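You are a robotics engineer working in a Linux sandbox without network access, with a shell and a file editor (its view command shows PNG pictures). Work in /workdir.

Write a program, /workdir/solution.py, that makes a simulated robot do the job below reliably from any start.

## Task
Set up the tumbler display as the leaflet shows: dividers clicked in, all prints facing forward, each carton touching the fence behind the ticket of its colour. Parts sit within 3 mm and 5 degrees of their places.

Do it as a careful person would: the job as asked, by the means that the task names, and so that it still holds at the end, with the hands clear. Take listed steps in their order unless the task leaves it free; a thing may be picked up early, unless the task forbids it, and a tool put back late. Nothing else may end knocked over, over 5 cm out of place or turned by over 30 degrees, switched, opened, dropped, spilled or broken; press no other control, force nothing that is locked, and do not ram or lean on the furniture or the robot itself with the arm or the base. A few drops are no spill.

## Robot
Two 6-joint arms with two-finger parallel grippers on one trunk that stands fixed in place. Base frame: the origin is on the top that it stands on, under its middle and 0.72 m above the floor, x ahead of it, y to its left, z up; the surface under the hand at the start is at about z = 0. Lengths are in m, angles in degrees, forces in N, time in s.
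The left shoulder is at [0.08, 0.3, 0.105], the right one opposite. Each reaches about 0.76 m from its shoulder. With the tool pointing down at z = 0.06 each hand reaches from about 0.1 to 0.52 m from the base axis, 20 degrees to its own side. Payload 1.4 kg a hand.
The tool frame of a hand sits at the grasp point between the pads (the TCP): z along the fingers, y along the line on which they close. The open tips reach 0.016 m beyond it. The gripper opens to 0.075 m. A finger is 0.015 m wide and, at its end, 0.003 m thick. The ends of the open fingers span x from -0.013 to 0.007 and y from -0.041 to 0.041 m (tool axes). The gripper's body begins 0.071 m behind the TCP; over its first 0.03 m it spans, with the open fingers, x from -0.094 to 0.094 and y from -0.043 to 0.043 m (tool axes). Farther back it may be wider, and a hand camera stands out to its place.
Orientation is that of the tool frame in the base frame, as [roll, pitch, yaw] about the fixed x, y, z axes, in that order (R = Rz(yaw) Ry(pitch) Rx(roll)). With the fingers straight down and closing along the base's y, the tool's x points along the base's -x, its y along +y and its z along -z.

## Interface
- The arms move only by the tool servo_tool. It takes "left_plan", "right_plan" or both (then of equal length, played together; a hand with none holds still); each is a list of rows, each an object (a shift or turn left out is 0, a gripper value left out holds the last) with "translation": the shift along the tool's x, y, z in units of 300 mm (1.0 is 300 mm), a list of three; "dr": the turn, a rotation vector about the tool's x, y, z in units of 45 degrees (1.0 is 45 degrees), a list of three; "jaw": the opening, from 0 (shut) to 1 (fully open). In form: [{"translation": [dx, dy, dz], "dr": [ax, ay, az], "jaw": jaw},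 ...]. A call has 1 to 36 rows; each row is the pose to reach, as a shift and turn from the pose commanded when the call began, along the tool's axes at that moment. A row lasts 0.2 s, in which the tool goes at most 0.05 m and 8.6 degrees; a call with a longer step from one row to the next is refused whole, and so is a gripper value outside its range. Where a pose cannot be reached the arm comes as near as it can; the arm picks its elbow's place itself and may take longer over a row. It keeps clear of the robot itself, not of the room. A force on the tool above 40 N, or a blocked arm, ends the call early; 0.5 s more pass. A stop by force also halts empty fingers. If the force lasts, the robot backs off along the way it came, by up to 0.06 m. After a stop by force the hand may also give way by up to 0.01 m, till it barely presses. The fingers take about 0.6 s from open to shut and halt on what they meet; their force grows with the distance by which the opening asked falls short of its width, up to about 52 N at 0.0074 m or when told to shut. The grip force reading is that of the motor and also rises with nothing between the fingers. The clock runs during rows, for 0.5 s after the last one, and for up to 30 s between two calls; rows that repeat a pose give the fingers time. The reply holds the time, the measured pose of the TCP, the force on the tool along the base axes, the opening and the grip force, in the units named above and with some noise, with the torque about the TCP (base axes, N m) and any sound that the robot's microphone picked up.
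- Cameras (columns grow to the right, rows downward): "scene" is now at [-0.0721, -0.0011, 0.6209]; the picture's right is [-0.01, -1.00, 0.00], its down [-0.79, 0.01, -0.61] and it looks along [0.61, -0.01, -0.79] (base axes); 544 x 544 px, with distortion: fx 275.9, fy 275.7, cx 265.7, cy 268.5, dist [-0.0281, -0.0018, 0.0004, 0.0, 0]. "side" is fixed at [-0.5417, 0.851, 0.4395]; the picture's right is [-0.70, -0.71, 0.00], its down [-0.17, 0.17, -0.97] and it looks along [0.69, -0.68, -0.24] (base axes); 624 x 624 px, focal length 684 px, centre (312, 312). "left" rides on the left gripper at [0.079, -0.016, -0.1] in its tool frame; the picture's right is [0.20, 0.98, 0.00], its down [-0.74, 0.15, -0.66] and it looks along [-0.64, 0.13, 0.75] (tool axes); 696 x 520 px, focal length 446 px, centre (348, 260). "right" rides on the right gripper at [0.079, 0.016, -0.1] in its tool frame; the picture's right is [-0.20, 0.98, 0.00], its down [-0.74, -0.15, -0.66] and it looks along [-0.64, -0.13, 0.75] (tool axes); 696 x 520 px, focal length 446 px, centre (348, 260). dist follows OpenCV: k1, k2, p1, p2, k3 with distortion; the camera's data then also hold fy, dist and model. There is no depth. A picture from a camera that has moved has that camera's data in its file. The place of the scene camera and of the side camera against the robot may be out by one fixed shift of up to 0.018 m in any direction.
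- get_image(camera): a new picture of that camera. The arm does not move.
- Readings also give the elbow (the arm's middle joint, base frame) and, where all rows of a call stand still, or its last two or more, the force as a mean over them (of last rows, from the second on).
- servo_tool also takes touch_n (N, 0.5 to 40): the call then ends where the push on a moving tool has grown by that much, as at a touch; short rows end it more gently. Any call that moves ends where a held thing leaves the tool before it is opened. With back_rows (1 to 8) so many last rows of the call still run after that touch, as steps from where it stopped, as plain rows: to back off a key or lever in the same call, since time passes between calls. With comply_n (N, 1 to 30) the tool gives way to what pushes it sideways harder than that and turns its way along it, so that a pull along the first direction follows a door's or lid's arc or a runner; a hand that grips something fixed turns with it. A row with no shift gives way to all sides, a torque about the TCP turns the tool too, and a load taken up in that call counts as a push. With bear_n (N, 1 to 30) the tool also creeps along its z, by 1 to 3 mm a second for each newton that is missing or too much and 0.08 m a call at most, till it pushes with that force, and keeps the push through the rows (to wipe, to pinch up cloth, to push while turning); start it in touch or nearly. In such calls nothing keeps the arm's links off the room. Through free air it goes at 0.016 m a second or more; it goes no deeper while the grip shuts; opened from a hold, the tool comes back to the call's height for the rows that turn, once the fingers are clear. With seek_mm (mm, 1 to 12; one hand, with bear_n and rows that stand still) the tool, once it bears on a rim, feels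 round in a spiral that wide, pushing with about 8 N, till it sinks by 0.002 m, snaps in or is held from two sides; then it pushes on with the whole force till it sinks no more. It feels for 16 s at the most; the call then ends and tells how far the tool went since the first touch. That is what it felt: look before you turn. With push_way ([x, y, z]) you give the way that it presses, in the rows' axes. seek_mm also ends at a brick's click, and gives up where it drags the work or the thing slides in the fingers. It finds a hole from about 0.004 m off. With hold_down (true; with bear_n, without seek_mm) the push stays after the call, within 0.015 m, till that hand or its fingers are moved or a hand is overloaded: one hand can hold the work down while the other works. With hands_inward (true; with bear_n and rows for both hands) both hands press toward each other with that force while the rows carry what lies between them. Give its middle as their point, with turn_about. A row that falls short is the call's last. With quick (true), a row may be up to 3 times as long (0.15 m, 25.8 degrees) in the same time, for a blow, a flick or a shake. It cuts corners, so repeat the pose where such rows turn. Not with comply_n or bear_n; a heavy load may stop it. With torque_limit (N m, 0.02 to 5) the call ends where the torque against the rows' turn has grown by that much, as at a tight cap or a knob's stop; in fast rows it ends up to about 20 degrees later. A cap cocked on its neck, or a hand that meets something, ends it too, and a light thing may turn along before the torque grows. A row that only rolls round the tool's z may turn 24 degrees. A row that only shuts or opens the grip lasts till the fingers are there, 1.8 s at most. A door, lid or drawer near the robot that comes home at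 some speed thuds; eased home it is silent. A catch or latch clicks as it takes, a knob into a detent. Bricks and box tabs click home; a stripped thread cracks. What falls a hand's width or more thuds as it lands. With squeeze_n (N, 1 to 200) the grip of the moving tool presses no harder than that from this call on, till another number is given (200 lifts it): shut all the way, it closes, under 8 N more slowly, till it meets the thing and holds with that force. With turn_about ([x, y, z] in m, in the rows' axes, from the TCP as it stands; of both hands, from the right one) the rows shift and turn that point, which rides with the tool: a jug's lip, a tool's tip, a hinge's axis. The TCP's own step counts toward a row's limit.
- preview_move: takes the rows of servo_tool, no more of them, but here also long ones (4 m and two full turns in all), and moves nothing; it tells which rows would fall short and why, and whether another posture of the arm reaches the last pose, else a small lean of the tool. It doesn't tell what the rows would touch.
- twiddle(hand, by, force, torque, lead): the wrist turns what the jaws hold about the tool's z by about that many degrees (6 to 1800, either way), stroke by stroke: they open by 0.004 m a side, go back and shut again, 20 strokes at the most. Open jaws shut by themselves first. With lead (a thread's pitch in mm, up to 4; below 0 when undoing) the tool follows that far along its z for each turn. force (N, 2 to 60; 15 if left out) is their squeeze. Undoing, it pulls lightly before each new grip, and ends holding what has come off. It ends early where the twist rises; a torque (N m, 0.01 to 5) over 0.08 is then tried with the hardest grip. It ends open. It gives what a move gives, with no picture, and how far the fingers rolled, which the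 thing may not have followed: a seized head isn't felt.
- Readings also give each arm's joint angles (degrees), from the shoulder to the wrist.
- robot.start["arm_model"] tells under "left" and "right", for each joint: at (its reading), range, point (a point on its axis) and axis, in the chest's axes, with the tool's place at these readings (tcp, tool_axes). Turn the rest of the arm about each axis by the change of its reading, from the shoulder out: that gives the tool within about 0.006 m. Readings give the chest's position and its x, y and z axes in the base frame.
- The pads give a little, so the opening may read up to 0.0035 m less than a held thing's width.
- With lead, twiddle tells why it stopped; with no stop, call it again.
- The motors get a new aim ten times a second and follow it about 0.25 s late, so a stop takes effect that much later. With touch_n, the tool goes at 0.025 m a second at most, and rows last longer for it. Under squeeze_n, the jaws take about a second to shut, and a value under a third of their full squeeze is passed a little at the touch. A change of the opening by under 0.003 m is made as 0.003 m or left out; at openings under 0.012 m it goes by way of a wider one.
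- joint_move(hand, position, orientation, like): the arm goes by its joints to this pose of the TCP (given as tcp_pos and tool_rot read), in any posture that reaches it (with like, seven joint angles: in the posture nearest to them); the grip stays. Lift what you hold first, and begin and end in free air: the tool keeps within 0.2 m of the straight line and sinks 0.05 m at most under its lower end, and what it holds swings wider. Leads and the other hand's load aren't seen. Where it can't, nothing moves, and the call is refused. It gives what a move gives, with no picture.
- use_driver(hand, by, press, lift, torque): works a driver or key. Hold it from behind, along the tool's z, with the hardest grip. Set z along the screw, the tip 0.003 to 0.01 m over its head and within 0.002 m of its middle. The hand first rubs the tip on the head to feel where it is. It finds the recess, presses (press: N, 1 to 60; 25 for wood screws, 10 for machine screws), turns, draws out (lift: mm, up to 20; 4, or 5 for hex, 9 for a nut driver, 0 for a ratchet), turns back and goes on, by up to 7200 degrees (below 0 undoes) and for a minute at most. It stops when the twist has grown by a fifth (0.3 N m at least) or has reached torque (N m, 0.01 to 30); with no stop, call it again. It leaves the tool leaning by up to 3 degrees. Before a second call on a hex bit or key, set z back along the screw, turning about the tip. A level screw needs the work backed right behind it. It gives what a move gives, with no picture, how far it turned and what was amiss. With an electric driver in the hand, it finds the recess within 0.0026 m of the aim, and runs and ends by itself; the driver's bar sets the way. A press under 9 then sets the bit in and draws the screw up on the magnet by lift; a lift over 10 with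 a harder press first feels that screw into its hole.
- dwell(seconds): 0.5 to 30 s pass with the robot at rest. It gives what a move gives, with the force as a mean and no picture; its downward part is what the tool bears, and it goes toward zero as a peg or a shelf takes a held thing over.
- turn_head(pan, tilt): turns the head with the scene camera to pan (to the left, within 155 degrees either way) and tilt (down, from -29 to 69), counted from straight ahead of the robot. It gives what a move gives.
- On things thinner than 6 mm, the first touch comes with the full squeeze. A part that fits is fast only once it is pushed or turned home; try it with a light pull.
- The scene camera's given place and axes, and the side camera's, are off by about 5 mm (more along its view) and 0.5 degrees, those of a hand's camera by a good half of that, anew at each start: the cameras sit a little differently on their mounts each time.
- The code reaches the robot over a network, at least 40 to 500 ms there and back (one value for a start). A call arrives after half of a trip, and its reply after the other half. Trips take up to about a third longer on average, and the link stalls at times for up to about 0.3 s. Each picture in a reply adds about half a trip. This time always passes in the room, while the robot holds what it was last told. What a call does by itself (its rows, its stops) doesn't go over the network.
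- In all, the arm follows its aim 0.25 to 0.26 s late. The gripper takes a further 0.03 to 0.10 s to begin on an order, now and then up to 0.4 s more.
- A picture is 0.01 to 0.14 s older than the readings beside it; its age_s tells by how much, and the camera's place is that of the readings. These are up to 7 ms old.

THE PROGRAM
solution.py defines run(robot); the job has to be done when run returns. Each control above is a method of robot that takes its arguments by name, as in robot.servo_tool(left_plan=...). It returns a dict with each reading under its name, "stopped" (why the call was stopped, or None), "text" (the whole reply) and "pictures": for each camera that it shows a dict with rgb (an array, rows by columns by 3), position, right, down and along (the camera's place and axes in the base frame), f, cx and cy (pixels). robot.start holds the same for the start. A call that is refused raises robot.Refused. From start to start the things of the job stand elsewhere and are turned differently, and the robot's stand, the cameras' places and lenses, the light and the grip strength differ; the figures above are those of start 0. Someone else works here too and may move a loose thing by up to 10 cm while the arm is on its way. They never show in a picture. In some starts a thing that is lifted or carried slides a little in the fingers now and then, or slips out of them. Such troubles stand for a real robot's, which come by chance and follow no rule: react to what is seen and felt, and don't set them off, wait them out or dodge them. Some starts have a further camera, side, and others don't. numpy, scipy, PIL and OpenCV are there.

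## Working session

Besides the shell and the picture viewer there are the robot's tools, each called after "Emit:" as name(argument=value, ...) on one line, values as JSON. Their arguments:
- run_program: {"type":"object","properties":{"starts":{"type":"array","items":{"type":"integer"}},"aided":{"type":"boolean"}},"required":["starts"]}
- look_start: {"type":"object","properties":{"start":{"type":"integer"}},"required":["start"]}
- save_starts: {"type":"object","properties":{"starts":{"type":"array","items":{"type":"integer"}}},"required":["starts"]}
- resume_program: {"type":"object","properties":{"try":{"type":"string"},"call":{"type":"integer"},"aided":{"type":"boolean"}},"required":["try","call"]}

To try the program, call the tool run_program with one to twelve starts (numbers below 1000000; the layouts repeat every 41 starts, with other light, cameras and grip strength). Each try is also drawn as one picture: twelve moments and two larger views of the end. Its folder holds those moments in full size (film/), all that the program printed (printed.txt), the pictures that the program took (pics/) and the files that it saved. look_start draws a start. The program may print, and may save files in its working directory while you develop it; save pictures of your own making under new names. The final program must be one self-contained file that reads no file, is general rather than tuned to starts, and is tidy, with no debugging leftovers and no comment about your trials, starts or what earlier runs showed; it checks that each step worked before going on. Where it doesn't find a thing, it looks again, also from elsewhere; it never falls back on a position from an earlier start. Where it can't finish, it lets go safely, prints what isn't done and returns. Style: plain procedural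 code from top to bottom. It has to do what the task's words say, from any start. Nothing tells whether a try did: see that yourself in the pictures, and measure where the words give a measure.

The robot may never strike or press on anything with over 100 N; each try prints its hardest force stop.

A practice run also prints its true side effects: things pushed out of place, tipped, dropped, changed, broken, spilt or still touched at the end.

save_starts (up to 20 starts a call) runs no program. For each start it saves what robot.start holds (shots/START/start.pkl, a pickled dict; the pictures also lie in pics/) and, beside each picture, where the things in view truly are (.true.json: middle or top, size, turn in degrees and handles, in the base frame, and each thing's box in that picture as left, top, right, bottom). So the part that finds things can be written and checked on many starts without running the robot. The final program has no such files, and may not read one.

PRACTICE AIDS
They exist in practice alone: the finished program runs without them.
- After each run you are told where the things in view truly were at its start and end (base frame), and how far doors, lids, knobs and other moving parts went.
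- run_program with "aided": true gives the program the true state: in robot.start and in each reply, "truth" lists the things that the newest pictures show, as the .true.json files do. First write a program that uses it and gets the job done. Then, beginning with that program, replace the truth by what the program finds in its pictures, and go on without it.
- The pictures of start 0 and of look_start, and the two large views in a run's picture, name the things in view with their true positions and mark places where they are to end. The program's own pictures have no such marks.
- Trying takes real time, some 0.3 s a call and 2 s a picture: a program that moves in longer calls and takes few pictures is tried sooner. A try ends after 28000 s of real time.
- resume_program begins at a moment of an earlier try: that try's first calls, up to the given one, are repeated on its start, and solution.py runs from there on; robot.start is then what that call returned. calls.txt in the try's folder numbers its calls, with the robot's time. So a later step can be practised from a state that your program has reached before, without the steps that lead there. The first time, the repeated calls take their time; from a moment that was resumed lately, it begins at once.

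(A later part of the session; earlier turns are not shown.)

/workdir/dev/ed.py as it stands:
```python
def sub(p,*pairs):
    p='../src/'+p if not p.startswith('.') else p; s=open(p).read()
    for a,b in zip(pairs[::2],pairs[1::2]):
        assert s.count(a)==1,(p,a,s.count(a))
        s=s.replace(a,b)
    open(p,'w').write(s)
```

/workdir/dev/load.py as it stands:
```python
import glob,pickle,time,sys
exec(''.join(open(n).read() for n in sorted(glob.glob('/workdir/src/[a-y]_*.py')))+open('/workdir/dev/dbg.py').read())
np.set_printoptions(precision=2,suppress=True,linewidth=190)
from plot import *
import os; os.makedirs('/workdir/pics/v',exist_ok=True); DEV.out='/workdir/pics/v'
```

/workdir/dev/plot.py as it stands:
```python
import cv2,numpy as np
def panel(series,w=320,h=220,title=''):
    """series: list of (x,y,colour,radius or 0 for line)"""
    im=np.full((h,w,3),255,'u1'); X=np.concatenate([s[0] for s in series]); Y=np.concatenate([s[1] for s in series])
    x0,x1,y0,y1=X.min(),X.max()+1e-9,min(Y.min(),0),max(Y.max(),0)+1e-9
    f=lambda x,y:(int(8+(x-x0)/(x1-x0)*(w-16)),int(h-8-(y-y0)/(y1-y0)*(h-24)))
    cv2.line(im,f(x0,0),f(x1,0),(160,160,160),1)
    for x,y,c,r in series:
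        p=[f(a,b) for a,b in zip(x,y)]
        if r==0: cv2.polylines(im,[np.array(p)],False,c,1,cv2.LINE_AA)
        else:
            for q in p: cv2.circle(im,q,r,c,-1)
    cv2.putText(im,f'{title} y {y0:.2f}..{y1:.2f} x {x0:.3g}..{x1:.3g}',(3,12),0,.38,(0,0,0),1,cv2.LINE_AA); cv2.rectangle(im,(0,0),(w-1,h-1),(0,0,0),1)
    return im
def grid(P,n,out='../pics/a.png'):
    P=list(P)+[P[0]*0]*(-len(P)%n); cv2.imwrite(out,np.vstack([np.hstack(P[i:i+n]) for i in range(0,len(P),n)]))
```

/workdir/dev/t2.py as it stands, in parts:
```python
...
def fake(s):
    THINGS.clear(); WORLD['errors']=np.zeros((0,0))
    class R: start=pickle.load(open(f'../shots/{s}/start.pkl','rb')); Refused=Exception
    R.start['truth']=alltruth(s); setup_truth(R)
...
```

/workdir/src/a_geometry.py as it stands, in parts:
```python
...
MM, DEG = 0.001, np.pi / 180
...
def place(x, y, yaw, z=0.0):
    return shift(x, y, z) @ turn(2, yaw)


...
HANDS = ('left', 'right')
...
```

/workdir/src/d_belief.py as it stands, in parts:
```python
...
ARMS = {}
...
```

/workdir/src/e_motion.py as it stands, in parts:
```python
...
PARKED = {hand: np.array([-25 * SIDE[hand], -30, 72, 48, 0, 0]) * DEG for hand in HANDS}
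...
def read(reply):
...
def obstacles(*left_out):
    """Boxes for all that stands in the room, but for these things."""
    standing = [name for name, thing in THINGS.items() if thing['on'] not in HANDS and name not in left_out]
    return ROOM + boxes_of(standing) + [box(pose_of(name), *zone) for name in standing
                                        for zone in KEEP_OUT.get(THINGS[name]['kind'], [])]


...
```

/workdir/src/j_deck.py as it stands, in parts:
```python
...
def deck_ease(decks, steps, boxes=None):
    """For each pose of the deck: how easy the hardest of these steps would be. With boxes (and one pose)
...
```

```bash
cd /workdir; cat src/g_grasps.py src/h_parts.py
```

```text
# ---------------------------------------------------------------- choosing grasps

# The steps of the leaflet: each part with its place along the deck, in mm.
LANES = {'yellow': -66, 'pink': 0, 'blue': 66}
STEPS = ([('header', 0)] + [('divider', x) for x in (-99, -33, 33, 99)] + [('fence', 0)]
         + [(kind, x) for kind in ('carton', 'ticket') for x in LANES.values()])
# For each kind of thing, in m and degrees: the opening to come with and to let go with, how far the hand stands
# back, how far it lifts, the length of the foot, its depth in the deck, and the tilt and lean to go in with.
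HANDLING = {
    'header': dict(opening=0.03, loose=0.016, back=0.07, lift=0.04, foot=0.21, depth=0.031, tilt=3.5, lean=5),
    'divider': dict(opening=0.022, loose=0.014, back=0.045, lift=0.035, foot=0.08, depth=0.01, tilt=6, lean=7),
    'fence': dict(opening=0.022, loose=0.012, back=0.04, lift=0.035, foot=0.21, depth=0.011, tilt=2.5, lean=6),
    'ticket': dict(opening=0.02, loose=0.012, back=0.035, lift=0.035, foot=0.048, depth=0.011, tilt=7, lean=17),
    'carton': dict(opening=0.075, loose=0.07, back=0.06, lift=0.03, foot=0.056, depth=0.0, tilt=0, lean=0),
    'deck': dict(opening=0.036, loose=0.03, back=0.04, lift=0.0)}


def homes(kind, x):
    """The place of a part on the deck; a plain part may go in either way round."""
    y, rim = {'header': (72, 38), 'divider': (8, 18), 'fence': (-52, 18), 'ticket': (-75, 18), 'carton': (-22.5, 18)}[kind]
    turns = {'divider': [90, -90], 'fence': [0, 180]}.get(kind, [0])
    return place(x * MM, y * MM, np.array(turns) * DEG, rim * MM - HANDLING[kind]['depth'])


def parts_for(kind, x):
    """The parts that are still to be set and would do for a step."""
    return [name for name, thing in THINGS.items() if thing['kind'] == kind and not thing.get('done')
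            and LANES.get(name.split()[0], x) == x]


def grasp_set(kind):
    """Poses of the tool on a thing, and how much each is disliked. The deck is held by its ridge."""
    tilts = np.arange(-60, 61, 7.5)
    if kind == 'header':
        spots = [(x, 160, a) for x in np.linspace(-75, 75, 5) for a in tilts]
        spots += [(k * 80, z, k * a) for k in (-1, 1) for z in (70, 100, 130, 160) for a in np.arange(30, 101, 10)]
    else:
        xs, z = {'divider': (np.arange(-24, 25, 12), 38), 'fence': (np.arange(-82.5, 83, 16.5), 34), 'carton': ([0], 107),
                 'ticket': ([-6, 0, 6], 37), 'deck': (np.arange(-90, 91, 30), 38)}[kind]
        spots = [(x, z - 6 * abs(np.sin(a * DEG)) * (kind != 'deck'), a) for x in xs for a in tilts]
    faces = np.arange(0, 360, 90 if kind == 'carton' else 180) * DEG
    poses = np.array([shift(y=RIDGE[1][1] * MM * (kind == 'deck')) @ turn(2, face) @ shift(x * MM, 0, z * MM)
                      @ turn(1, np.pi + a * DEG) for x, z, a in spots for face in faces])
    dislike = [abs(x) / SIZE[kind][0] + (a / 70) ** 2 * (0.2 if kind == 'header' else 1) for x, _, a in spots]
    body = hand_balls('right', 0)[2 * len(FINGER_BALLS):] * (1, 0, 1, 1)
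    free = gap(carry(poses, body[:, :3]), body[:, 3], [box(np.eye(4), SIZE[kind])]) > 0.003
    return poses[free], np.repeat(dislike, len(faces))[free]


GRASPS = {kind: grasp_set(kind) for kind in HANDLING}


def entering(kind, end, side, depth, inset=0.0, across=0.0, tilt=1.0, lean=1.0):
    """The pose of a plate against its place. It tilts to one end and leans to one side, so that one corner
    of its foot is the lowest: that one is at a depth under the rim, inset from the end and across to that side."""
    how = HANDLING[kind]
    corner = end * how['foot'] / 2
    return (shift(corner - end * inset, side * across, how['depth'] - depth) @ turn(0, -side * lean * how['lean'] * DEG)
            @ turn(1, end * tilt * how['tilt'] * DEG) @ shift(-corner))


# A ticket goes in leaning forward, for the hand has no room before the cartons. Then the opened
# fingers stand it up, so that it drops home: they are where they would hold it in this pose.
TICKET_GUIDE = shift(z=0.04) @ turn(0, 22 * DEG) @ shift(z=-0.03)


def taking(kind, T):
    """The poses that the tool passes to take a thing at T, for each grasp."""
    G = T @ GRASPS[kind][0]
    return np.stack([G, G @ shift(z=-HANDLING[kind]['back']), shift(z=HANDLING[kind]['lift']) @ G])


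def setting(kind, T):
    """The poses that the tool passes to set a part into its place T, for each grasp."""
    if kind == 'carton':
        seated, above = np.eye(4), shift(0, 0.004, 0.06)
    else:
        seated = TICKET_GUIDE if kind == 'ticket' else np.eye(4)
        above = entering(kind, 1, -1, -0.03, tilt=0, lean=kind == 'ticket')
    G = GRASPS[kind][0]
    return np.stack([T @ seated @ G, T @ seated @ G @ shift(z=-HANDLING[kind]['back']), T @ above @ G])


def ease(hand, poses, opening, boxes):
    """How easily the arm takes all poses along the first axis: from 0 (just) to 1; below 0 it can't."""
    q = ik(hand, poses)
    score = np.minimum((slack(q - ARMS[hand]['bias']).min(0) - 3) / 20, 1)
    some = score > 0
    if boxes and some.any():
        room = clearance(hand, q[:, some], hand_balls(hand, opening), boxes, False).min(0)
        score[some] = np.minimum(score[some], (room + 0.002) / 0.008)
    return score


def grasp_scores(name, sources, places):
    """For each hand, each pair of a source and a place, and each grasp: how well it brings a part there."""
    kind = THINGS[name]['kind']
    boxes, how = obstacles(name), HANDLING[kind]
    both = np.array([np.minimum(ease(hand, taking(kind, sources[:, None]), how['opening'], boxes),
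                                ease(hand, setting(kind, places[:, None]), how['loose'], boxes)) for hand in HANDS])
    return np.where(both > 0, np.sqrt(np.abs(both)) - 0.5 * GRASPS[kind][1], -np.inf)


def best_grasp(name, places):
    """The score, hand, grasp and place with which a part gets most easily to one of these places (base frame)."""
    scores = grasp_scores(name, pose_of(name)[None], places)
    hand, k, grasp = np.unravel_index(scores.argmax(), scores.shape)
    return scores.max(), HANDS[hand], GRASPS[THINGS[name]['kind']][0][grasp], k

# ---------------------------------------------------------------- taking and setting the parts

IN_HAND = (1.0, 0.3, 1.0, 0.3, 1.0, 0.3)
SLID = (6, 0.3, 8, 0.5, 5, 0.5)
ON_TABLE = (2, 2, 0, 0, 0, 1.5)
CARTON_SQUEEZE = 9
IN_SLOT = (0.5, 0.5, 0.5, 2.5, 0.5, 0.3)


def see(hand, name):
    """Looks at a part and at what it stands in."""
    on = THINGS[name]['on']
    return name in look([hand], *([on] if on else []), name)


def close_on(hand, name, grasp, thickness):
    """Comes up to a thing, looking as it goes, and grips it."""
    kind = THINGS[name]['kind']
    back = HANDLING[kind]['back']
    travel(hand, ik(hand, pose_of(name) @ grasp @ shift(z=-back)), HANDLING[kind]['opening'])
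    doubt(name, IN_SLOT if THINGS[name]['on'] else ON_TABLE)
    for ahead in (0.5, 0):
        if not see(hand, name):
            raise Trouble(f'the {name} is not where it was')
        if glide(hand, [pose_of(name) @ grasp @ shift(z=-back * k) for k in (ahead + 0.4, ahead)]):
            raise Trouble(f'the hand met something on its way to the {name}')
    grip(hand, 0, CARTON_SQUEEZE if kind == 'carton' else 200)
    DEV.say('  gripped', ARMS[hand]['width'], f(inv(pose_of(name) @ grasp) @ pose_of(hand)))  #D
    if not max(0.0012, thickness - 0.0045) < ARMS[hand]['width'] < thickness + 0.004:
        raise Trouble(f'the fingers missed the {name}')


def let_go(hand, name):
    """Opens the fingers and draws the hand back."""
    how = HANDLING[THINGS[name]['kind']]
    grip(hand, how['loose'])
    glide(hand, [pose_of(hand) @ shift(z=-how['back'])])


def take(hand, name, grasp):
    """Takes a part with this grasp and lifts it out."""
    kind = THINGS[name]['kind']
    close_on(hand, name, grasp, SIZE[kind][1] * MM)
    start = pose_of(name)
    x, _, z, _, pitch, _ = twist(inv(grasp) @ inv(start) @ pose_of(hand))
    held = grasp @ shift(x, 0, z) @ turn(1, pitch)
    set_thing(name, hand, inv(held), [0] * 6)
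    if glide(hand, [start @ shift(z=HANDLING[kind]['lift']) @ held]):
        raise Trouble(f'the {name} did not come out')
    slid(name, SLID)
    look([hand], name)


def slid(name, sizes):
    """Allows for a held part having moved between the pads, by mm and degrees along the tool's axes."""
    A, slot = outward(inv(THINGS[name]['at'])), THINGS[name]['slot']
    WORLD['errors'][slot, slot] += A @ np.diag((np.array(sizes) * np.repeat([MM, DEG], 3)) ** 2) @ A.T


def put(hand, name, goal, stages, end=0, step=0.003):
    """Takes a held part through stages against its place on the deck: a pose each, and the force (N)
    with which the middle or an end of its foot is to push there."""
    foot = pose_of('deck') @ goal @ shift(end * HANDLING[THINGS[name]['kind']]['foot'] / 2)
    return glide(hand, [tool_for(name, goal, T) for T, _ in stages], step, [push(force, foot) for _, force in stages], angle=1.2)


def offset(name, goal, end=0):
    """Where the middle or an end of a part's foot is against its place on the deck, and how it is turned."""
    corner = shift(end * HANDLING[THINGS[name]['kind']]['foot'] / 2)
    return twist(inv(pose_of('deck') @ goal @ corner) @ pose_of(name) @ corner)


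def tool_for(name, goal, T):
    return pose_of('deck') @ goal @ T @ inv(THINGS[name]['at'])


def measure(eyes, name, goal, end=0):
    """Looks at a held part over the deck, and gives its offset."""
    slid(name, IN_HAND)
    found = look(eyes, 'deck', name)
    if name not in found:
        slid(name, SLID)
        found |= look(eyes, 'deck', name)
    for thing in ('deck', name):
        if thing not in found:
            raise Trouble(f'the {thing} is not where it was')
    DEV.say('  offset', f(offset(name, goal, end)), 'sd', f(np.sqrt(np.diag(doubt_between(name, 'deck', pose_of(name))))), ARMS[THINGS[name]['on']]['force'])  #D
    DEV.check(name)  #D
    return offset(name, goal, end)


def insert(hand, name, goal):
    """Sets a held plate into its slot: one corner goes in first and finds the slot's side and end."""
    kind = THINGS[name]['kind']
    full = HANDLING[kind]['depth']
    at_tool, boxes = hand_balls(hand, 0.004), obstacles()
    ways = [(end, side) for end in (-1, 1) for side in (-1, 1) if kind != 'ticket' or side < 0]
    q = ik(hand, np.array([[tool_for(name, goal, entering(kind, *way, depth)) for way in ways] for depth in (-0.02, 0.005)]))
    room = np.minimum(clearance(hand, q, at_tool, boxes) / MM, slack(q)).min(0)
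    end, side = ways[(np.minimum(room, 12) + [np.sign(inv(THINGS[name]['at'])[0, 3]) * e for e, _ in ways]).argmax()]
    DEV.say('  ways', g(room), end, side)  #D
    travel(hand, ik(hand, tool_for(name, goal, entering(kind, end, side, -0.03, 0.005, -0.003))))
    eyes = [hand] + ['scene'] * (kind == 'header')
    if watch(other(hand), name, 'deck'):
        eyes = [other(hand)] + eyes
    slid(name, SLID)
    measure(eyes, name, goal, end)
    deep = 0.004 if kind == 'ticket' else 0.006
    caught = entering(kind, end, side, deep, -0.001), (end * 2, 0, -1.5)
    for back, force in ((0.002, 2.5), (0.0035, 3.5), (0.002, 5), (0.005, 4), (0, 0)):
        if not force:
            raise Trouble(f'the {name} does not find its slot')
        glide(hand, [tool_for(name, goal, entering(kind, end, side, -0.006, 0.005, -back))], 0.005)
        measure(eyes, name, goal, end)
        put(hand, name, goal, [(entering(kind, end, side, -0.005, 0.005, -back), (0, 0, 0)),
                               (entering(kind, end, side, 0.001, 0.005, -back), (0, 0, -0.6 * force)),
                               (entering(kind, end, side, 0.001, 0.005, 0.002), (0, side * force, -0.6 * force)),
                               (entering(kind, end, side, deep, 0.005, 0), (0, 0, -0.6 * force)), caught], end)
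        if measure(eyes, name, goal, end)[2] < full - deep / 2:
            break
    if kind == 'ticket':
        put(hand, name, goal, [caught, (entering(kind, end, side, 0.004, -0.0005, tilt=0), (end, 0, -1.5))], end)
        measure(eyes, name, goal)
        held, foot = inv(THINGS[name]['at']), pose_of('deck') @ goal
        glide(hand, [pose_of(hand)])
        grip(hand, 0.008)
        move_to(name, 'deck', [0] * 6)
        glide(hand, [foot @ shift(y=y) @ TICKET_GUIDE @ held for y in (-0.002, 0.002, -0.001, 0)], 0.002, opening=0.011)
        set_thing(name, 'deck', goal, (1, 1, 4, 5, 2, 0.5))
        look(eyes, 'deck', name)
        DEV.say('  guided', f(offset(name, goal)))  #D
        DEV.check(name)  #D
        grip(hand, 0.014)
        glide(hand, [shift(z=0.012) @ pose_of(hand)], 0.004)
    else:
        put(hand, name, goal, [caught, (entering(kind, end, side, 0.006, -0.001, lean=0), caught[1]),
                               (entering(kind, end, side, 0.008, -0.001, tilt=0, lean=0), caught[1]), (np.eye(4), (0, 0, -2))], end)
        measure(eyes, name, goal)
        ARMS[hand]['heard'] = ''
        for force in (12, 18, 24, 30, 35) if kind == 'divider' else (5,):
            put(hand, name, goal, [(np.eye(4), (0, 0, -2 if force < 15 else 6 - force)), (np.eye(4), (0, 0, -force))])
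            DEV.say('  press', force, f(offset(name, goal)), ARMS[hand]['force'], [x for x in ARMS[hand]['heard'].splitlines() if 'heard' in x])  #D
            if 'snap' in ARMS[hand]['heard']:
                break
        put(hand, name, goal, [(np.eye(4), (0, 0, -force)), (np.eye(4), (0, 0, 0))], step=0.006)
        measure(eyes, name, goal)
        move_to(name, 'deck', (1, 0.5, 1, 2.5, 1, 0.3))
    let_go(hand, name)
    look(eyes, 'deck', name)
    park(other(hand))
    THINGS[name]['done'] = True
    DEV.say('  placed', f(offset(name, goal)))  #D
    DEV.check(name)  #D
```

```bash
cd /workdir; cat src/i_cartons.py src/j_deck.py dev/ex7.py dev/t3.py dev/t2.py
```

```text
# ---------------------------------------------------------------- the cartons


def turn_carton(name, goal):
    """Stands a carton on a free spot of the table, turned so that a hand can take it on to its goal from there."""
    spots = place(RANDOM.uniform(0.15, 0.48, 3000), RANDOM.uniform(-0.6, 0.6, 3000), RANDOM.uniform(-np.pi, np.pi, 3000))
    spots = spots[gap(carry(spots, np.array([[0, 0, 0.01], [0, 0, 0.12]])), 0.04, obstacles(name)[1:]) > 0.035][:250]
    first = grasp_scores(name, pose_of(name)[None], spots).max((0, 2))
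    second = grasp_scores(name, spots, goal[None]).max((0, 2))
    score = first + np.maximum(second, -3) - norm(spots[:, :3, 3] - goal[:3, 3], axis=1)
    if not np.isfinite(score.max()):
        raise Trouble(f'no hand can take the {name}')
    spot = spots[score.argmax()]
    _, hand, grasp, _ = best_grasp(name, spot[None])
    DEV.say('TURN', name, hand, f(spot), first[score.argmax()], second[score.argmax()])  #D
    park(other(hand))
    take(hand, name, grasp)
    travel(hand, ik(hand, spot @ shift(z=0.035) @ inv(THINGS[name]['at'])))
    slid(name, SLID)
    look([hand, 'scene'], name)
    tools = [spot @ shift(z=z) @ inv(THINGS[name]['at']) for z in (0.03, 0.004, -0.004)]
    glide(hand, tools, 0.004)
    DEV.say('  set', f(inv(spot) @ pose_of(name)), ARMS[hand]['force'])  #D
    glide(hand, [pose_of(hand)])
    here = pose_of(name)
    set_thing(name, None, place(*here[:2, 3], yaw_of(here)), (4, 4, 0.1, 0, 0, 3))
    let_go(hand, name)
    look([hand], name)


def shelve(hand, name, goal):
    """Lowers a held carton into its lane and slides it up to the fence."""
    travel(hand, ik(hand, tool_for(name, goal, shift(0, 0.005, 0.075))))
    eyes = [other(hand)] * watch(other(hand), name, 'deck') + [hand]
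    slid(name, SLID)
    measure(eyes, name, goal)
    for height in (0.052, 0.005):
        glide(hand, [tool_for(name, goal, shift(0, 0.005, z)) for z in (height + 0.005, height)], 0.005)
        measure(eyes, name, goal)
    put(hand, name, goal, [(shift(0, 0.005, 0.005), (0, 0, 0)), (shift(0, 0.003, 0.001), (0, 0, 0)),
                           (shift(0, -0.001, 0.001), (0, -1.5, 0)), (shift(0, -0.001, 0), (0, -1.5, -1)),
                           (np.eye(4), (0, 0, -1))], step=0.0015)
    measure(eyes, name, goal)
    move_to(name, 'deck', (1, 1, 1, 1, 1, 1))
    let_go(hand, name)
    look(eyes, 'deck', name)
    park(other(hand))
    THINGS[name]['done'] = True
    DEV.say('  placed', f(offset(name, goal)))  #D
    DEV.check(name)  #D

# ---------------------------------------------------------------- turning the deck to where the arms can work on it


def deck_ease(decks, steps, boxes=None):
    """For each pose of the deck: how easy the hardest of these steps would be. With boxes (and one pose)
    the arms' room is checked too."""
    built = [box(np.eye(4), *part) for part in SHAPES['deck']['blocks']]
    least = np.ones(len(decks))
    for kind, x in STEPS:
        how, alive = HANDLING[kind], np.flatnonzero(least > 0)
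        best = np.full(len(alive), -1.0 if (kind, x) in steps else 1.0)
        room = boxes and boxes + [(to_box @ inv(decks[0]), half) for to_box, half in built]
        for hand in HANDS if (kind, x) in steps and len(alive) else ():
            balls = hand_balls(hand, how['loose'])
            take = np.min([ease(hand, taking(kind, pose_of(name)), how['opening'], obstacles(name, 'deck'))
                           for name in parts_for(kind, x) if kind != 'carton'] or [1], 0)
            for home in homes(kind, x):
                tools = setting(kind, home)
                limit = np.minimum(take, (gap(carry(tools, balls[:, :3]), balls[:, 3], built).min(0) + 0.002) / 0.008)
                limit = np.minimum(limit, 1.2 - 0.7 * GRASPS[kind][1])
                for some in np.array_split(np.flatnonzero(limit > 0), 8):
                    poses = decks[alive, None] @ tools[:, None, some]
                    best = np.maximum(best, np.minimum(ease(hand, poses, how['loose'], room), limit[some]).max(1, initial=-1))
        least[alive] = np.minimum(least[alive], best)
        built.append(box(homes(kind, x)[0], SIZE[kind]))
    return least


def on_deck():
    return ['deck'] + [name for name, thing in THINGS.items() if thing['on'] == 'deck']


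def deck_way(steps, enough):
    """Poses that lead the deck, past all that stands round it, to a place where these steps are easy.
    There are none if it is well enough where it is."""
    here, boxes = pose_of('deck'), obstacles(*on_deck())
    now = deck_ease(here[None], steps, boxes)[0]
    DEV.say('  deck ease', now)  #D
    if now > enough:
        return []
    x, y, yaw = np.mgrid[-10:11, -10:11, -18:19]
    decks = place(here[0, 3] + x * 0.02, here[1, 3] + y * 0.02, yaw_of(here) + yaw * 10 * DEG)
    rim = shape(ring(0, 0, *SIZE['deck'][:2], 10), [], 15)['points']
    room = gap(carry(decks, rim), 0, boxes[1:] + [box(shift(*BASE[hand][:2]), (170, 170, 100)) for hand in HANDS])
    free = (room > min(0.008, room[10, 10, 18] - 0.003)) & (np.abs(decks[..., 0, 3] - 0.31) < 0.13)
    toll = np.where(free, 100 * np.maximum(0, 0.03 - room), np.inf)
    strides = norm(np.mgrid[-1:2, -1:2, -1:2], axis=0)
    cost = np.where(x * x + y * y + yaw * yaw, np.inf, 0)
    for _ in range(40):
        cost = np.minimum(cost, grey_erosion(cost, structure=-strides, mode='constant', cval=np.inf) + toll)
    spots = np.argwhere(np.isfinite(cost) & (room > 0.015) & ((x + y + yaw) % 3 == 0))
    worth = deck_ease(decks[tuple(spots.T)], steps)
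    bonus = 4 * np.minimum(room, 0.04)[tuple(spots.T)] - 0.012 * cost[tuple(spots.T)]
    best, end = max(now, 0) * 1.3 - 9 * (now <= 0), None
    for _ in range(25):
        k = np.where(worth > 0, np.minimum(worth, 0.7) + bonus, -np.inf).argmax()
        if worth[k] <= 0 or min(worth[k], 0.7) + bonus[k] < best + 0.05:
            break
        exact = deck_ease(decks[tuple(spots[k])][None], steps, boxes)[0]
        if exact > 0.05 and min(exact, 0.7) + bonus[k] > best:
            best, end = min(exact, 0.7) + bonus[k], spots[k]
            DEV.say('   candidate', f(decks[tuple(end)]), g([worth[k], exact, cost[tuple(end)], room[tuple(end)]], 2))  #D
        near = np.abs(spots - spots[k]).max(1) <= 2
        worth[near] = np.minimum(worth[near], exact + 0.15)
        worth[k] = -1
    way, cost = [], np.pad(cost, 1, constant_values=np.inf)
    while end is not None and cost[tuple(end + 1)] > 0:
        way.insert(0, decks[tuple(end)])
        around = cost[tuple(slice(k, k + 3) for k in end)] + np.where(strides, strides, np.inf)
        end = end + np.unravel_index(around.argmin(), around.shape) - 1
    return way


def drag_deck(way):
    """Takes the deck by its ridge and slides it along these poses, as far as one grip allows."""
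    here, how, best = pose_of('deck'), HANDLING['deck'], (0, None, None, 0)
    lead = np.clip(wrap(yaw_of(way[-1]) - yaw_of(here)), -25 * DEG, 25 * DEG)
    tools = np.array(way)[:, None] @ GRASPS['deck'][0]
    ahead = shift(*tools[..., :3, 3].T).swapaxes(0, 1)
    ahead = ahead @ turn(2, lead) @ inv(ahead) @ tools
    for hand in HANDS:
        start = ease(hand, taking('deck', here), how['opening'], obstacles(*on_deck()))
        along = np.minimum.accumulate(np.minimum(start, ease(hand, np.stack([tools, ahead]), 0.02, obstacles(*on_deck()))))
        score = np.sqrt(np.clip(along, 0, 0.5)).sum(0) * (1 - 0.3 * GRASPS['deck'][1])
        if score.max() > best[0]:
            best = (score.max(), hand, GRASPS['deck'][0][score.argmax()], (along[:, score.argmax()] > 0).sum())
    _, hand, grasp, count = best
    if not count:
        raise Trouble('no hand can turn the deck')
    DEV.say('DRAG', hand, f(grasp), count, 'of', len(way), f(here), f(way[-1]))  #D
    park(other(hand))
    close_on(hand, 'deck', grasp, RIDGE[0][1] * MM)
    aim = pose_of(hand)
    for k in list(range(min(1, count - 1), count - 1, 2)) + [count - 1] * 5:
        miss = twist(inv(pose_of('deck')) @ way[k]) * (1, 1, 0, 0, 0, 1)
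        size = max(norm(miss[:2]) / 0.008, abs(miss[5]) / (3 * DEG))
        if size < 1 and k == count - 1:
            break
        miss *= min(1, 6 / size)
        goal = pose_of('deck') @ nudge(miss) @ inv(pose_of('deck')) @ aim
        lag = twist(inv(pose_of('deck') @ nudge(miss) @ grasp) @ goal)
        if slack(ik(hand, goal)) < 0 or norm(lag[:3]) > 0.06 or norm(lag[3:]) > 45 * DEG:
            break
        before = pose_of(hand)
        stop = glide(hand, [aim, goal], 0.008, np.zeros((2, 6)))
        aim, moved = goal, twist(inv(pose_of('deck')) @ pose_of(hand) @ inv(before) @ pose_of('deck'))
        THINGS['deck']['at'] = THINGS['deck']['at'] @ nudge(moved * (0.8, 0.8, 0, 0, 0, 0.7))
        doubt('deck', (10, 10, 0, 0, 0, 6))
        found = look(['scene', hand], 'deck')
        DEV.say('  drag', k, f(inv(way[k]) @ pose_of('deck')), 'lag', f(lag), 'grip', f(inv(pose_of('deck') @ grasp) @ pose_of(hand)), ARMS[hand]['width'], ARMS[hand]['force'])  #D
        if stop or not found or ARMS[hand]['width'] < 0.006:
            break
    slid = twist(inv(pose_of('deck') @ grasp) @ pose_of(hand))[0]
    glide(hand, [aim, pose_of('deck') @ grasp @ shift(slid)], 0.008, np.zeros((2, 6)))
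    let_go(hand, 'deck')
    doubt('deck', (5, 5, 0, 0, 0, 3))
    look(['scene', hand], 'deck')

def run2(robot):
    setup_truth(robot)
    for h in HANDS:
        park(h); v=take_view(h); v['free']=v['bare']; locate(v,h+' fingers')
    add_truth(robot.get_image(camera='scene')['truth'])
    look(['scene'],'deck','header rack','divider rack','ticket rack',*[c+' carton' for c in LANES])
    for h,n in (('right','deck'),('right','ticket rack'),('left','deck'),('left','divider rack'),('left','header rack')):
        park(other(h)); watch(h,n); look([h],n)
    for k in range(5):
        way=deck_way(STEPS,0.35 if k==0 else 0.2)
        if not len(way): break
        drag_deck(way)
    for kind,x in STEPS:
        goals=homes(kind,x)
        for k in range(3):
            (s,h,G,k),n=max([(best_grasp(n,pose_of('deck')@goals),n) for n in parts_for(kind,x)],key=lambda c:c[0][0]); print('PLAN',n,x,s,h,k,f(G))
            if s>-9 or kind!='carton': break
            turn_carton(n,pose_of('deck')@goals[0])
        if s<-9: continue
        park(other(h)); take(h,n,G); (shelve if kind=='carton' else insert)(h,n,goals[k])
    for h in HANDS: park(h)
exec(open('t2.py').read().split("if __name__")[0])
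DEV.say=lambda *a:DEV.log.append(a)
for s in map(int,sys.argv[1:]) if sys.argv[1:] else range(41):
    fake(s); t=time.time(); DEV.log=[]
    for h in HANDS: ARMS[h]['q']=PARKED[h]
    w=deck_way(STEPS,.35)
    print(s,g(twist(pose_of('deck'))[[0,1,5]]/(MM,MM,DEG),0),'%.2f'%DEV.log[0][1],len(w),(g(twist(w[-1])[[0,1,5]]/(MM,MM,DEG),0),DEV.log[-1][-1]) if w else '','%.0fs'%(time.time()-t),flush=True)
exec(open('load.py').read())
import json
def alltruth(s):
    T={}
    for k in (s,s+41):
      for fn in glob.glob(f'../shots/{k}/pics/*.true.json'):
        for x in json.load(open(fn))['things']: T.setdefault((x['name'],tuple(x['centre'])),x)
    return list(T.values())
def fake(s):
    THINGS.clear(); WORLD['errors']=np.zeros((0,0))
    class R: start=pickle.load(open(f'../shots/{s}/start.pkl','rb')); Refused=Exception
    R.start['truth']=alltruth(s); setup_truth(R)
if __name__=='__main__':
  print({k:len(v[0]) for k,v in GRASPS.items()})
  for s in range(41):
    fake(s); out=[]; t=time.time()
    for kind,x in [('header',0)]+[('divider',x) for x in (-99,-33,33,99)]+[('fence',0)]:
        goals=[home(kind,x)@turn(2,a) for a in ((0,) if kind=='header' else (0,np.pi))]
        c=[(best_grasp(n,[pose_of('deck')@T for T in goals]),n) for n,t in THINGS.items() if t['kind']==kind and t['on']!='deck']
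        (sc,h,G,k),n=max(c,key=lambda c:c[0][0]); out.append('%s%.1f'%(h[0],sc) if h else '--')
        set_thing(n,'deck',goals[0],IN_SLOT)
    if '--' not in out: print(s,f(pose_of('deck')),out)
```

```bash
cd /workdir; cat dev/dbg.py dev/build.py dev/pr.sh dev/mv.py
```

```text
import os,pickle,time
class DEV:
    n=0; last=None; im=None; log=[]; out='.'; quiet=False; truth=None
    def draw(im,view,model,T,boxes,col,scale=1):
        k,uv,n=in_sight(view,model,T,boxes)
        for u in uv: cv2.circle(im,tuple((((u+.5)*scale-.5)*16).astype(int)),12,col,-1,cv2.LINE_AA,4)
    def image(view,scale=1):
        im=np.clip(view['rgb'][...,::-1],0,255).astype('u1').copy()
        return cv2.resize(im,None,fx=scale,fy=scale,interpolation=cv2.INTER_CUBIC)
    def located(view,name,m,T0,T1,boxes,share,seen,z,found):
        if view['rgb'] is not DEV.last: DEV.last=view['rgb']; DEV.n+=1; DEV.im=DEV.image(view); DEV.row=0
        if not found: DEV.draw(DEV.im,view,m,T0,boxes,(255,0,255))
        DEV.draw(DEV.im,view,m,T1,boxes,(0,255,0) if found else (0,0,255)); DEV.row+=1
        cv2.putText(DEV.im,f'{DEV.n} {name} {share:.2f} {seen} z{norm(z):.1f}',(4,len(DEV.im)-16*DEV.row+10),0,.5,(0,255,255),1,cv2.LINE_AA)
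        cv2.imwrite(f'{DEV.out}/v{DEV.n:03d}.jpg',DEV.im)
        v=twist(inv(T0)@T1)
        if not DEV.quiet: print(f'    v{DEV.n} {view["camera"][:5]} {name} {"ok" if found else "MISS"} {share:.2f}/{seen} z={norm(z):.1f}',f(v))
def f(v):
    v=np.asarray(v)
    if v.shape==(4,4): v=twist(v)
    return '['+' '.join('%.1f'%x for x in v[:3]/MM)+(' | '+' '.join('%.1f'%x for x in v[3:]/DEG) if len(v)>3 else '')+']'
def g(v,k=1): return '['+' '.join('%.*f'%(k,x) for x in np.ravel(v))+']'
def _sent(hand,part,opening,options,reply):
    DEV.log.append(('move',hand,np.vstack([ARMS[hand]['aim'],part]),ARMS[hand]['q'],opening,options,{k:v for k,v in reply.items() if k!='truth'}))
    if reply.get('truth'): DEV.truth=reply['truth']
DEV.sent=_sent
DEV.say=lambda *a:print(*a,flush=True)
def _true(x):
    return place(*x['centre'][:2],x['yaw']*DEG+(np.pi/2 if 'divider' in x['name'] else 0),x['centre'][2])
def _check(name):
    tr=WORLD['robot'].truth if hasattr(WORLD['robot'],'truth') else None
    if not tr: return
    D=[x for x in tr if 'deck' in x['name']]; k=THINGS[name]['kind']; c=pose_of(name)@shift(z=SIZE[k][2]/2e3)
    X=[x for x in tr if k in x['name']]
    if not D or not X: return
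    x=min(X,key=lambda x:norm(x['centre']-c[:3,3])); D=place(*D[0]['centre'][:2],D[0]['yaw']*DEG)
    print('  TRUE',name,'in deck',f((inv(D)@_true(x))[:3,3]),'believed',f((inv(pose_of('deck'))@c)[:3,3]),'tilt',x['tilt'],'yaw',round(np.degrees(yaw_of(inv(D)@_true(x)))),x['foot_top_z'])
DEV.check=_check
class Spy:
    def __init__(s,r): s.r=r; s.truth=r.start.get('truth'); s.start=r.start; s.Refused=r.Refused
    def __getattr__(s,k):
        def call(**kw):
            r=getattr(s.r,k)(**kw)
            if k=='get_image' and r.get('truth'): s.truth=r['truth']
            return r
        return call
def setup_truth(robot):
    WORLD['robot']=Spy(robot)
    for h in HANDS:
        ARMS[h]=dict(bias=np.zeros(6),slot=new_slot(),lead=np.zeros(6),heard='',K=make_view(robot.start['pictures'][h])['K']); WORLD['errors'][ARMS[h]['slot'],ARMS[h]['slot']]=np.diag(JOINT_ERRORS**2)
        set_thing(h+' camera',h,camera_mount(h),(3,3,3,.3,.3,.3)); set_thing(h+' fingers',h,np.eye(4),[0]*6,shape=finger_shape(h,.075))
    set_thing('head',None,make_view(robot.start['pictures']['scene'])['T'],[0]*6); set_thing('scene camera','head',np.eye(4),(8,8,10,.5,.5,.5))
    read(robot.start)
    for h in HANDS: ARMS[h]['aim']=ARMS[h]['seen']=ARMS[h]['q']
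    add_truth(robot.start['truth'])
def add_truth(tr):
    O={}
    for x in tr: O.setdefault(x['name'],[]).append(place(*x['centre'][:2],x['yaw']*DEG))
    def add(n,k,on,T,s):
        if n not in THINGS: set_thing(n,on,T,s,kind=k,shape=SHAPES[k])
    F=(4,4,.1,.02,.02,1)
    if 'display deck' in O: add('deck','deck',None,O['display deck'][0],F)
    if 'header board' in O:
        H=O['header board'][0]; add('header rack','header rack',None,H,F); add('header','header','header rack',shift(z=.005),IN_SLOT); add('fence','fence','header rack',shift(0,-.046,.005),IN_SLOT)
        add('divider rack','divider rack',None,H@place(.03,-.174,np.pi/2),F)
        for i in range(4): add(f'divider {i}','divider','divider rack',shift(0,.04*i-.06,.006),IN_SLOT)
        add('ticket rack','ticket rack',None,H@shift(.58,-.214),F)
        for c,x in (('blue',-.062),('yellow',0),('pink',.062)): add(c+' ticket','ticket','ticket rack',shift(x,0,.005),IN_SLOT)
    for i,T in enumerate(O.get('little tumbler carton',[])): add(list(LANES)[i]+' carton','carton',None,T,F)
    if 'leaflet' in O and 'leaflet' not in THINGS: set_thing('leaflet',None,O['leaflet'][0]@shift(0,-.09),F,kind='leaflet',shape=block((420,100,265),(0,50,0)))
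def run(robot):
    import traceback,sys
    old=sys.stdout; sys.stdout=open('out.txt','w',buffering=1)
    try: run2(robot)
    except Exception: traceback.print_exc(file=sys.stdout); print('CRASH'); old.write(traceback.format_exc()[-200:])
    finally: pickle.dump(DEV.log,open('log.pkl','wb')); sys.stdout=old
import glob,sys,re
src=''.join(open(n).read()+'\n' for n in sorted(glob.glob('/workdir/src/[a-y]_*.py')))
args=sys.argv[1:]
if args==['final']:
    src+=open('/workdir/src/z_run.py').read()
    src=''.join(l for l in src.splitlines(True) if not l.rstrip().endswith('#D'))
else:
    src+=open('/workdir/dev/dbg.py').read()+''.join(open(a).read() for a in args)
open('/workdir/solution.py','w').write(src)
compile(src,'solution.py','exec')
#!/bin/bash
# pr.sh [run dir prefix] : prints without the detail lines
cd /workdir/runs; for d in ${@:-$(ls -d $(ls | tail -1 | cut -d_ -f1)_*)}; do echo "== $d"; grep -v '^    \|^$' $d/out.txt | cut -c1-190; done
import sys,cv2,numpy as np
run=sys.argv[1]; ns=[int(a) for a in sys.argv[2:]]
ims=[cv2.imread(f'/workdir/runs/{run}/v{n:03d}.jpg') for n in ns]
ims=[cv2.copyMakeBorder(cv2.resize(i,None,fx=520/i.shape[0],fy=520/i.shape[0]),0,0,0,696-int(round(i.shape[1]*520/i.shape[0])),0) for i in ims if i is not None]
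c=1 if len(ims)==1 else 2 if len(ims)<=4 else 3
while len(ims)%c: ims.append(ims[0]*0)
im=np.vstack([np.hstack(ims[i:i+c]) for i in range(0,len(ims),c)])
if im.shape[1]>1600: im=cv2.resize(im,None,fx=1600/im.shape[1],fy=1600/im.shape[1],interpolation=cv2.INTER_AREA)
cv2.imwrite('/workdir/pics/a.png',im)
```

View /workdir/start0/pics/000_scene.png

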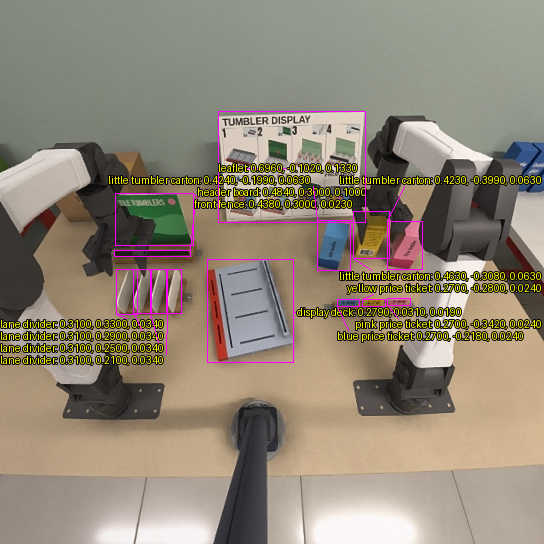

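```bash
cd /workdir/dev; cat load.py study2.py; cat > t4.py <<'E'
exec(open('t2.py').read().split("if __name__")[0])
s=int(sys.argv[1]); fake(s)
for h in HANDS: ARMS[h]['q']=PARKED[h]
x,y,yaw=np.mgrid[.2:.43:.03,-.3:.3:.04,0:360:15]
D=place(x.ravel(),y.ravel(),yaw.ravel()*DEG)
for st in STEPS:
    t=time.time(); e=deck_ease(D,[st]); print(st,(e>0).mean().round(3),(e>.3).mean().round(3),e.max().round(2),round(time.time()-t,1))
E
python3 t4.py 1
```

```text
import glob,pickle,time,sys
exec(''.join(open(n).read() for n in sorted(glob.glob('/workdir/src/[a-y]_*.py')))+open('/workdir/dev/dbg.py').read())
np.set_printoptions(precision=2,suppress=True,linewidth=190)
from plot import *
import os; os.makedirs('/workdir/pics/v',exist_ok=True); DEV.out='/workdir/pics/v'
from study import *
import study
GR['ticket']=np.array([turn(2,f)@shift(0,0,0.019-0.009)@turn(1,np.pi-a)@shift(z=-.013) for f in (0,np.pi) for a in np.radians(np.arange(-60,61,10))])
def okd(T,kind,obs,up,w):
    G=T@GR[kind]; S=np.stack([G,shift(z=up)@G,G@shift(z=-.035)]); b=hand_balls('right',w)
    g=gap(carry(S,b[:,:3]),b[:,3],obs).min(0)
    return S,g>0.002
D=np.eye(4)
dk=[FIX[0],box(D,(.25,.172,.018),(0,0,.009)),box(D,(.224,.012,.038),(0,.072,.019))]
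Hd=D@shift(0,.072,.101);Dv=[D@place(x,.008,np.pi/2,.034) for x in (-.099,-.033,.033,.099)];Fe=D@shift(0,-.052,.024)
Ca=[D@shift(x,-.0225,.0805) for x in (-.066,0,.066)];Tk=[D@shift(x,-.075,.04)@turn(0,.35)@shift(z=-.012) for x in (-.066,0,.066)]
hb=[box(Hd,SIZE['header'])];db=[box(d,SIZE['divider']) for d in Dv];cb=[box(c,SIZE['carton']) for c in Ca];fb=[box(Fe,SIZE['fence'])]
J=[('header',0,[okd(Hd,'header',dk,.045,.02)])]+[('divider',j,[okd(Dv[j]@turn(2,f),'divider',dk+hb+db[:j]+db[j+1:],.025,.02) for f in (0,np.pi)]) for j in range(4)]
J+=[('fence',0,[okd(Fe@turn(2,f),'fence',dk+hb+db,.025,.02) for f in (0,np.pi)])]+[('carton',j,[okd(Ca[j],'carton',dk+hb+db+fb+cb[:j]+cb[j+1:],.035,.066)]) for j in range(3)]+[('ticket',j,[okd(Tk[j],'ticket',dk+hb+db+fb+cb,.015,.008)]) for j in range(3)]
for k,j,v in J:
    if k=='ticket': print(k,j,v[0][1].astype(int))
X=np.array([(x,y,a) for x in np.arange(.2,.46,.03) for y in np.arange(-.3,.25,.04) for a in np.radians(np.arange(-180,180,15))])
DD=place(X[:,0],X[:,1],X[:,2])
PUT={(h,k,j):np.max([np.where(m,slack(ik(h,DD[:,None,None]@S)).min(1),-99) for S,m in v],0) for h in HANDS for k,j,v in J}
def ok2(h,T,kind,obs,up):
    G=T@GR[kind]
    S=np.stack([G,shift(z=up)@G,G@shift(z=-.035)]); q=ik(h,S); m=slack(q).min(0)
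    P,r=balls(h,q,{'carton':.07,'ticket':.02}.get(kind,.02)); g=gap(P,r,obs).min(0); return np.where(g>0.002,m,-1)
study.ok=ok2
rim=np.array([(x,y,.012) for x in np.linspace(-.125,.125,11) for y in np.linspace(-.086,.086,8)])
for s in range(41):
    o=truth(s);R,base,B=picks(o); D=o['display deck'][0]
    free=gap(carry(DD,rim),0,base[1:]+B['c']+[box(shift(.06,y,0),(.075,.2,.1)) for y in (-.3,.3)])>0.012
    M={}
    for k,j,v in J:
        M[k,j]=np.max([(np.minimum(PUT[h,k,j],np.min([R[h,k,i] for i in (1,2)],0) if k=='divider' else R[h,k,j]) if k!='carton' else PUT[h,k,j]).max(1) for h in HANDS],0)
    tot=np.where(free,np.min(list(M.values()),0),-99); i=tot.argmax()
    D0=D@shift(z=-.019); fixed=[int(max(np.where(m,slack(ik(h,D0@S)).min(0),-99).max() for S,m in v for h in HANDS)) for k,j,v in J]
    print(s,'FIXED',min(fixed),fixed,end=' ')
    print(np.round(D[:2,3],2),round(np.degrees(np.arctan2(D[1,0],D[0,0]))),'best',np.round(X[i,:2],2),round(np.degrees(X[i,2])),[int(m[i]) for m in M.values()],(tot>8).sum(),'yaws',np.round(np.degrees(X[tot>8,2])).astype(int)[np.argsort(np.abs((X[tot>8,2]-np.arctan2(D[1,0],D[0,0])+np.pi)%(2*np.pi)-np.pi))[:1]])
('header', 0) 0.242 0.223 0.85 0.1
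('divider', -99) 0.725 0.439 1.0 0.2
('divider', -33) 0.519 0.457 1.0 0.2
('divider', 33) 0.519 0.46 1.0 0.3
('divider', 99) 0.496 0.436 1.0 0.1
('fence', 0) 0.0 0.0 -1.0 0.0
('carton', -66) 0.99 0.97 1.0 0.5
('carton', 0) 0.986 0.962 1.0 0.2
('carton', 66) 0.879 0.814 1.0 0.2
('ticket', -66) 0.628 0.526 1.0 0.2
('ticket', 0) 0.602 0.489 1.0 0.1
('ticket', 66) 0.7 0.626 0.82 0.2
```

```bash
cd /workdir/dev; python3 - <<'E'
from ed import sub
sub('j_deck.py',"obstacles(name, 'deck'))\n","obstacles(name, 'deck', 'header'))\n")
E
python3 t4.py 1 | grep fence; timeout 550 python3 t3.py $(seq 0 20)
```

```text
('fence', 0) 0.999 0.742 0.5 0.7
0 [279 31 -168] -0.30 3 ('[299 11 -138]', '[0.50 0.50 3.73 0.04]') 1s
1 [335 -71 -161] -1.00 6 ('[395 -71 -101]', '[0.28 0.31 8.27 0.03]') 2s
2 [265 -278 15] -1.00 3 ('[305 -258 -15]', '[0.08 0.20 8.13 0.02]') 1s
3 [311 -156 -84] -0.78 0  1s
4 [234 -127 163] -1.00 0  0s
5 [287 101 41] -1.00 0  0s
6 [280 -102 -59] -1.00 0  1s
7 [242 31 -158] -0.02 4 ('[242 11 -118]', '[0.50 0.50 4.41 0.05]') 1s
8 [305 -28 160] -1.00 6 ('[345 -8 -140]', '[0.50 0.50 7.15 0.04]') 1s
9 [303 16 -5] -1.00 12 ('[243 16 -125]', '[0.50 0.50 14.14 0.03]') 2s
10 [333 18 13] -1.00 15 ('[353 -2 -137]', '[0.50 0.50 17.43 0.04]') 2s
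11 [384 -189 76] -1.00 0  1s
12 [361 43 140] -1.00 0  1s
13 [366 6 -171] -0.32 3 ('[386 -14 -141]', '[0.50 0.50 3.73 0.05]') 2s
14 [337 -209 73] -1.00 12 ('[317 -189 -47]', '[0.29 0.29 13.31 0.04]') 1s
15 [302 -273 -21] -0.01 3 ('[322 -233 -51]', '[0.40 0.40 4.19 0.03]') 2s
16 [244 -114 -22] -1.00 0  1s
17 [265 -250 -91] -0.33 3 ('[305 -230 -61]', '[0.23 0.23 5.17 0.02]') 2s
18 [234 -198 -79] -0.14 0  1s
19 [310 -246 84] -1.00 0  1s
20 [296 -67 -9] -1.00 0  1s
```

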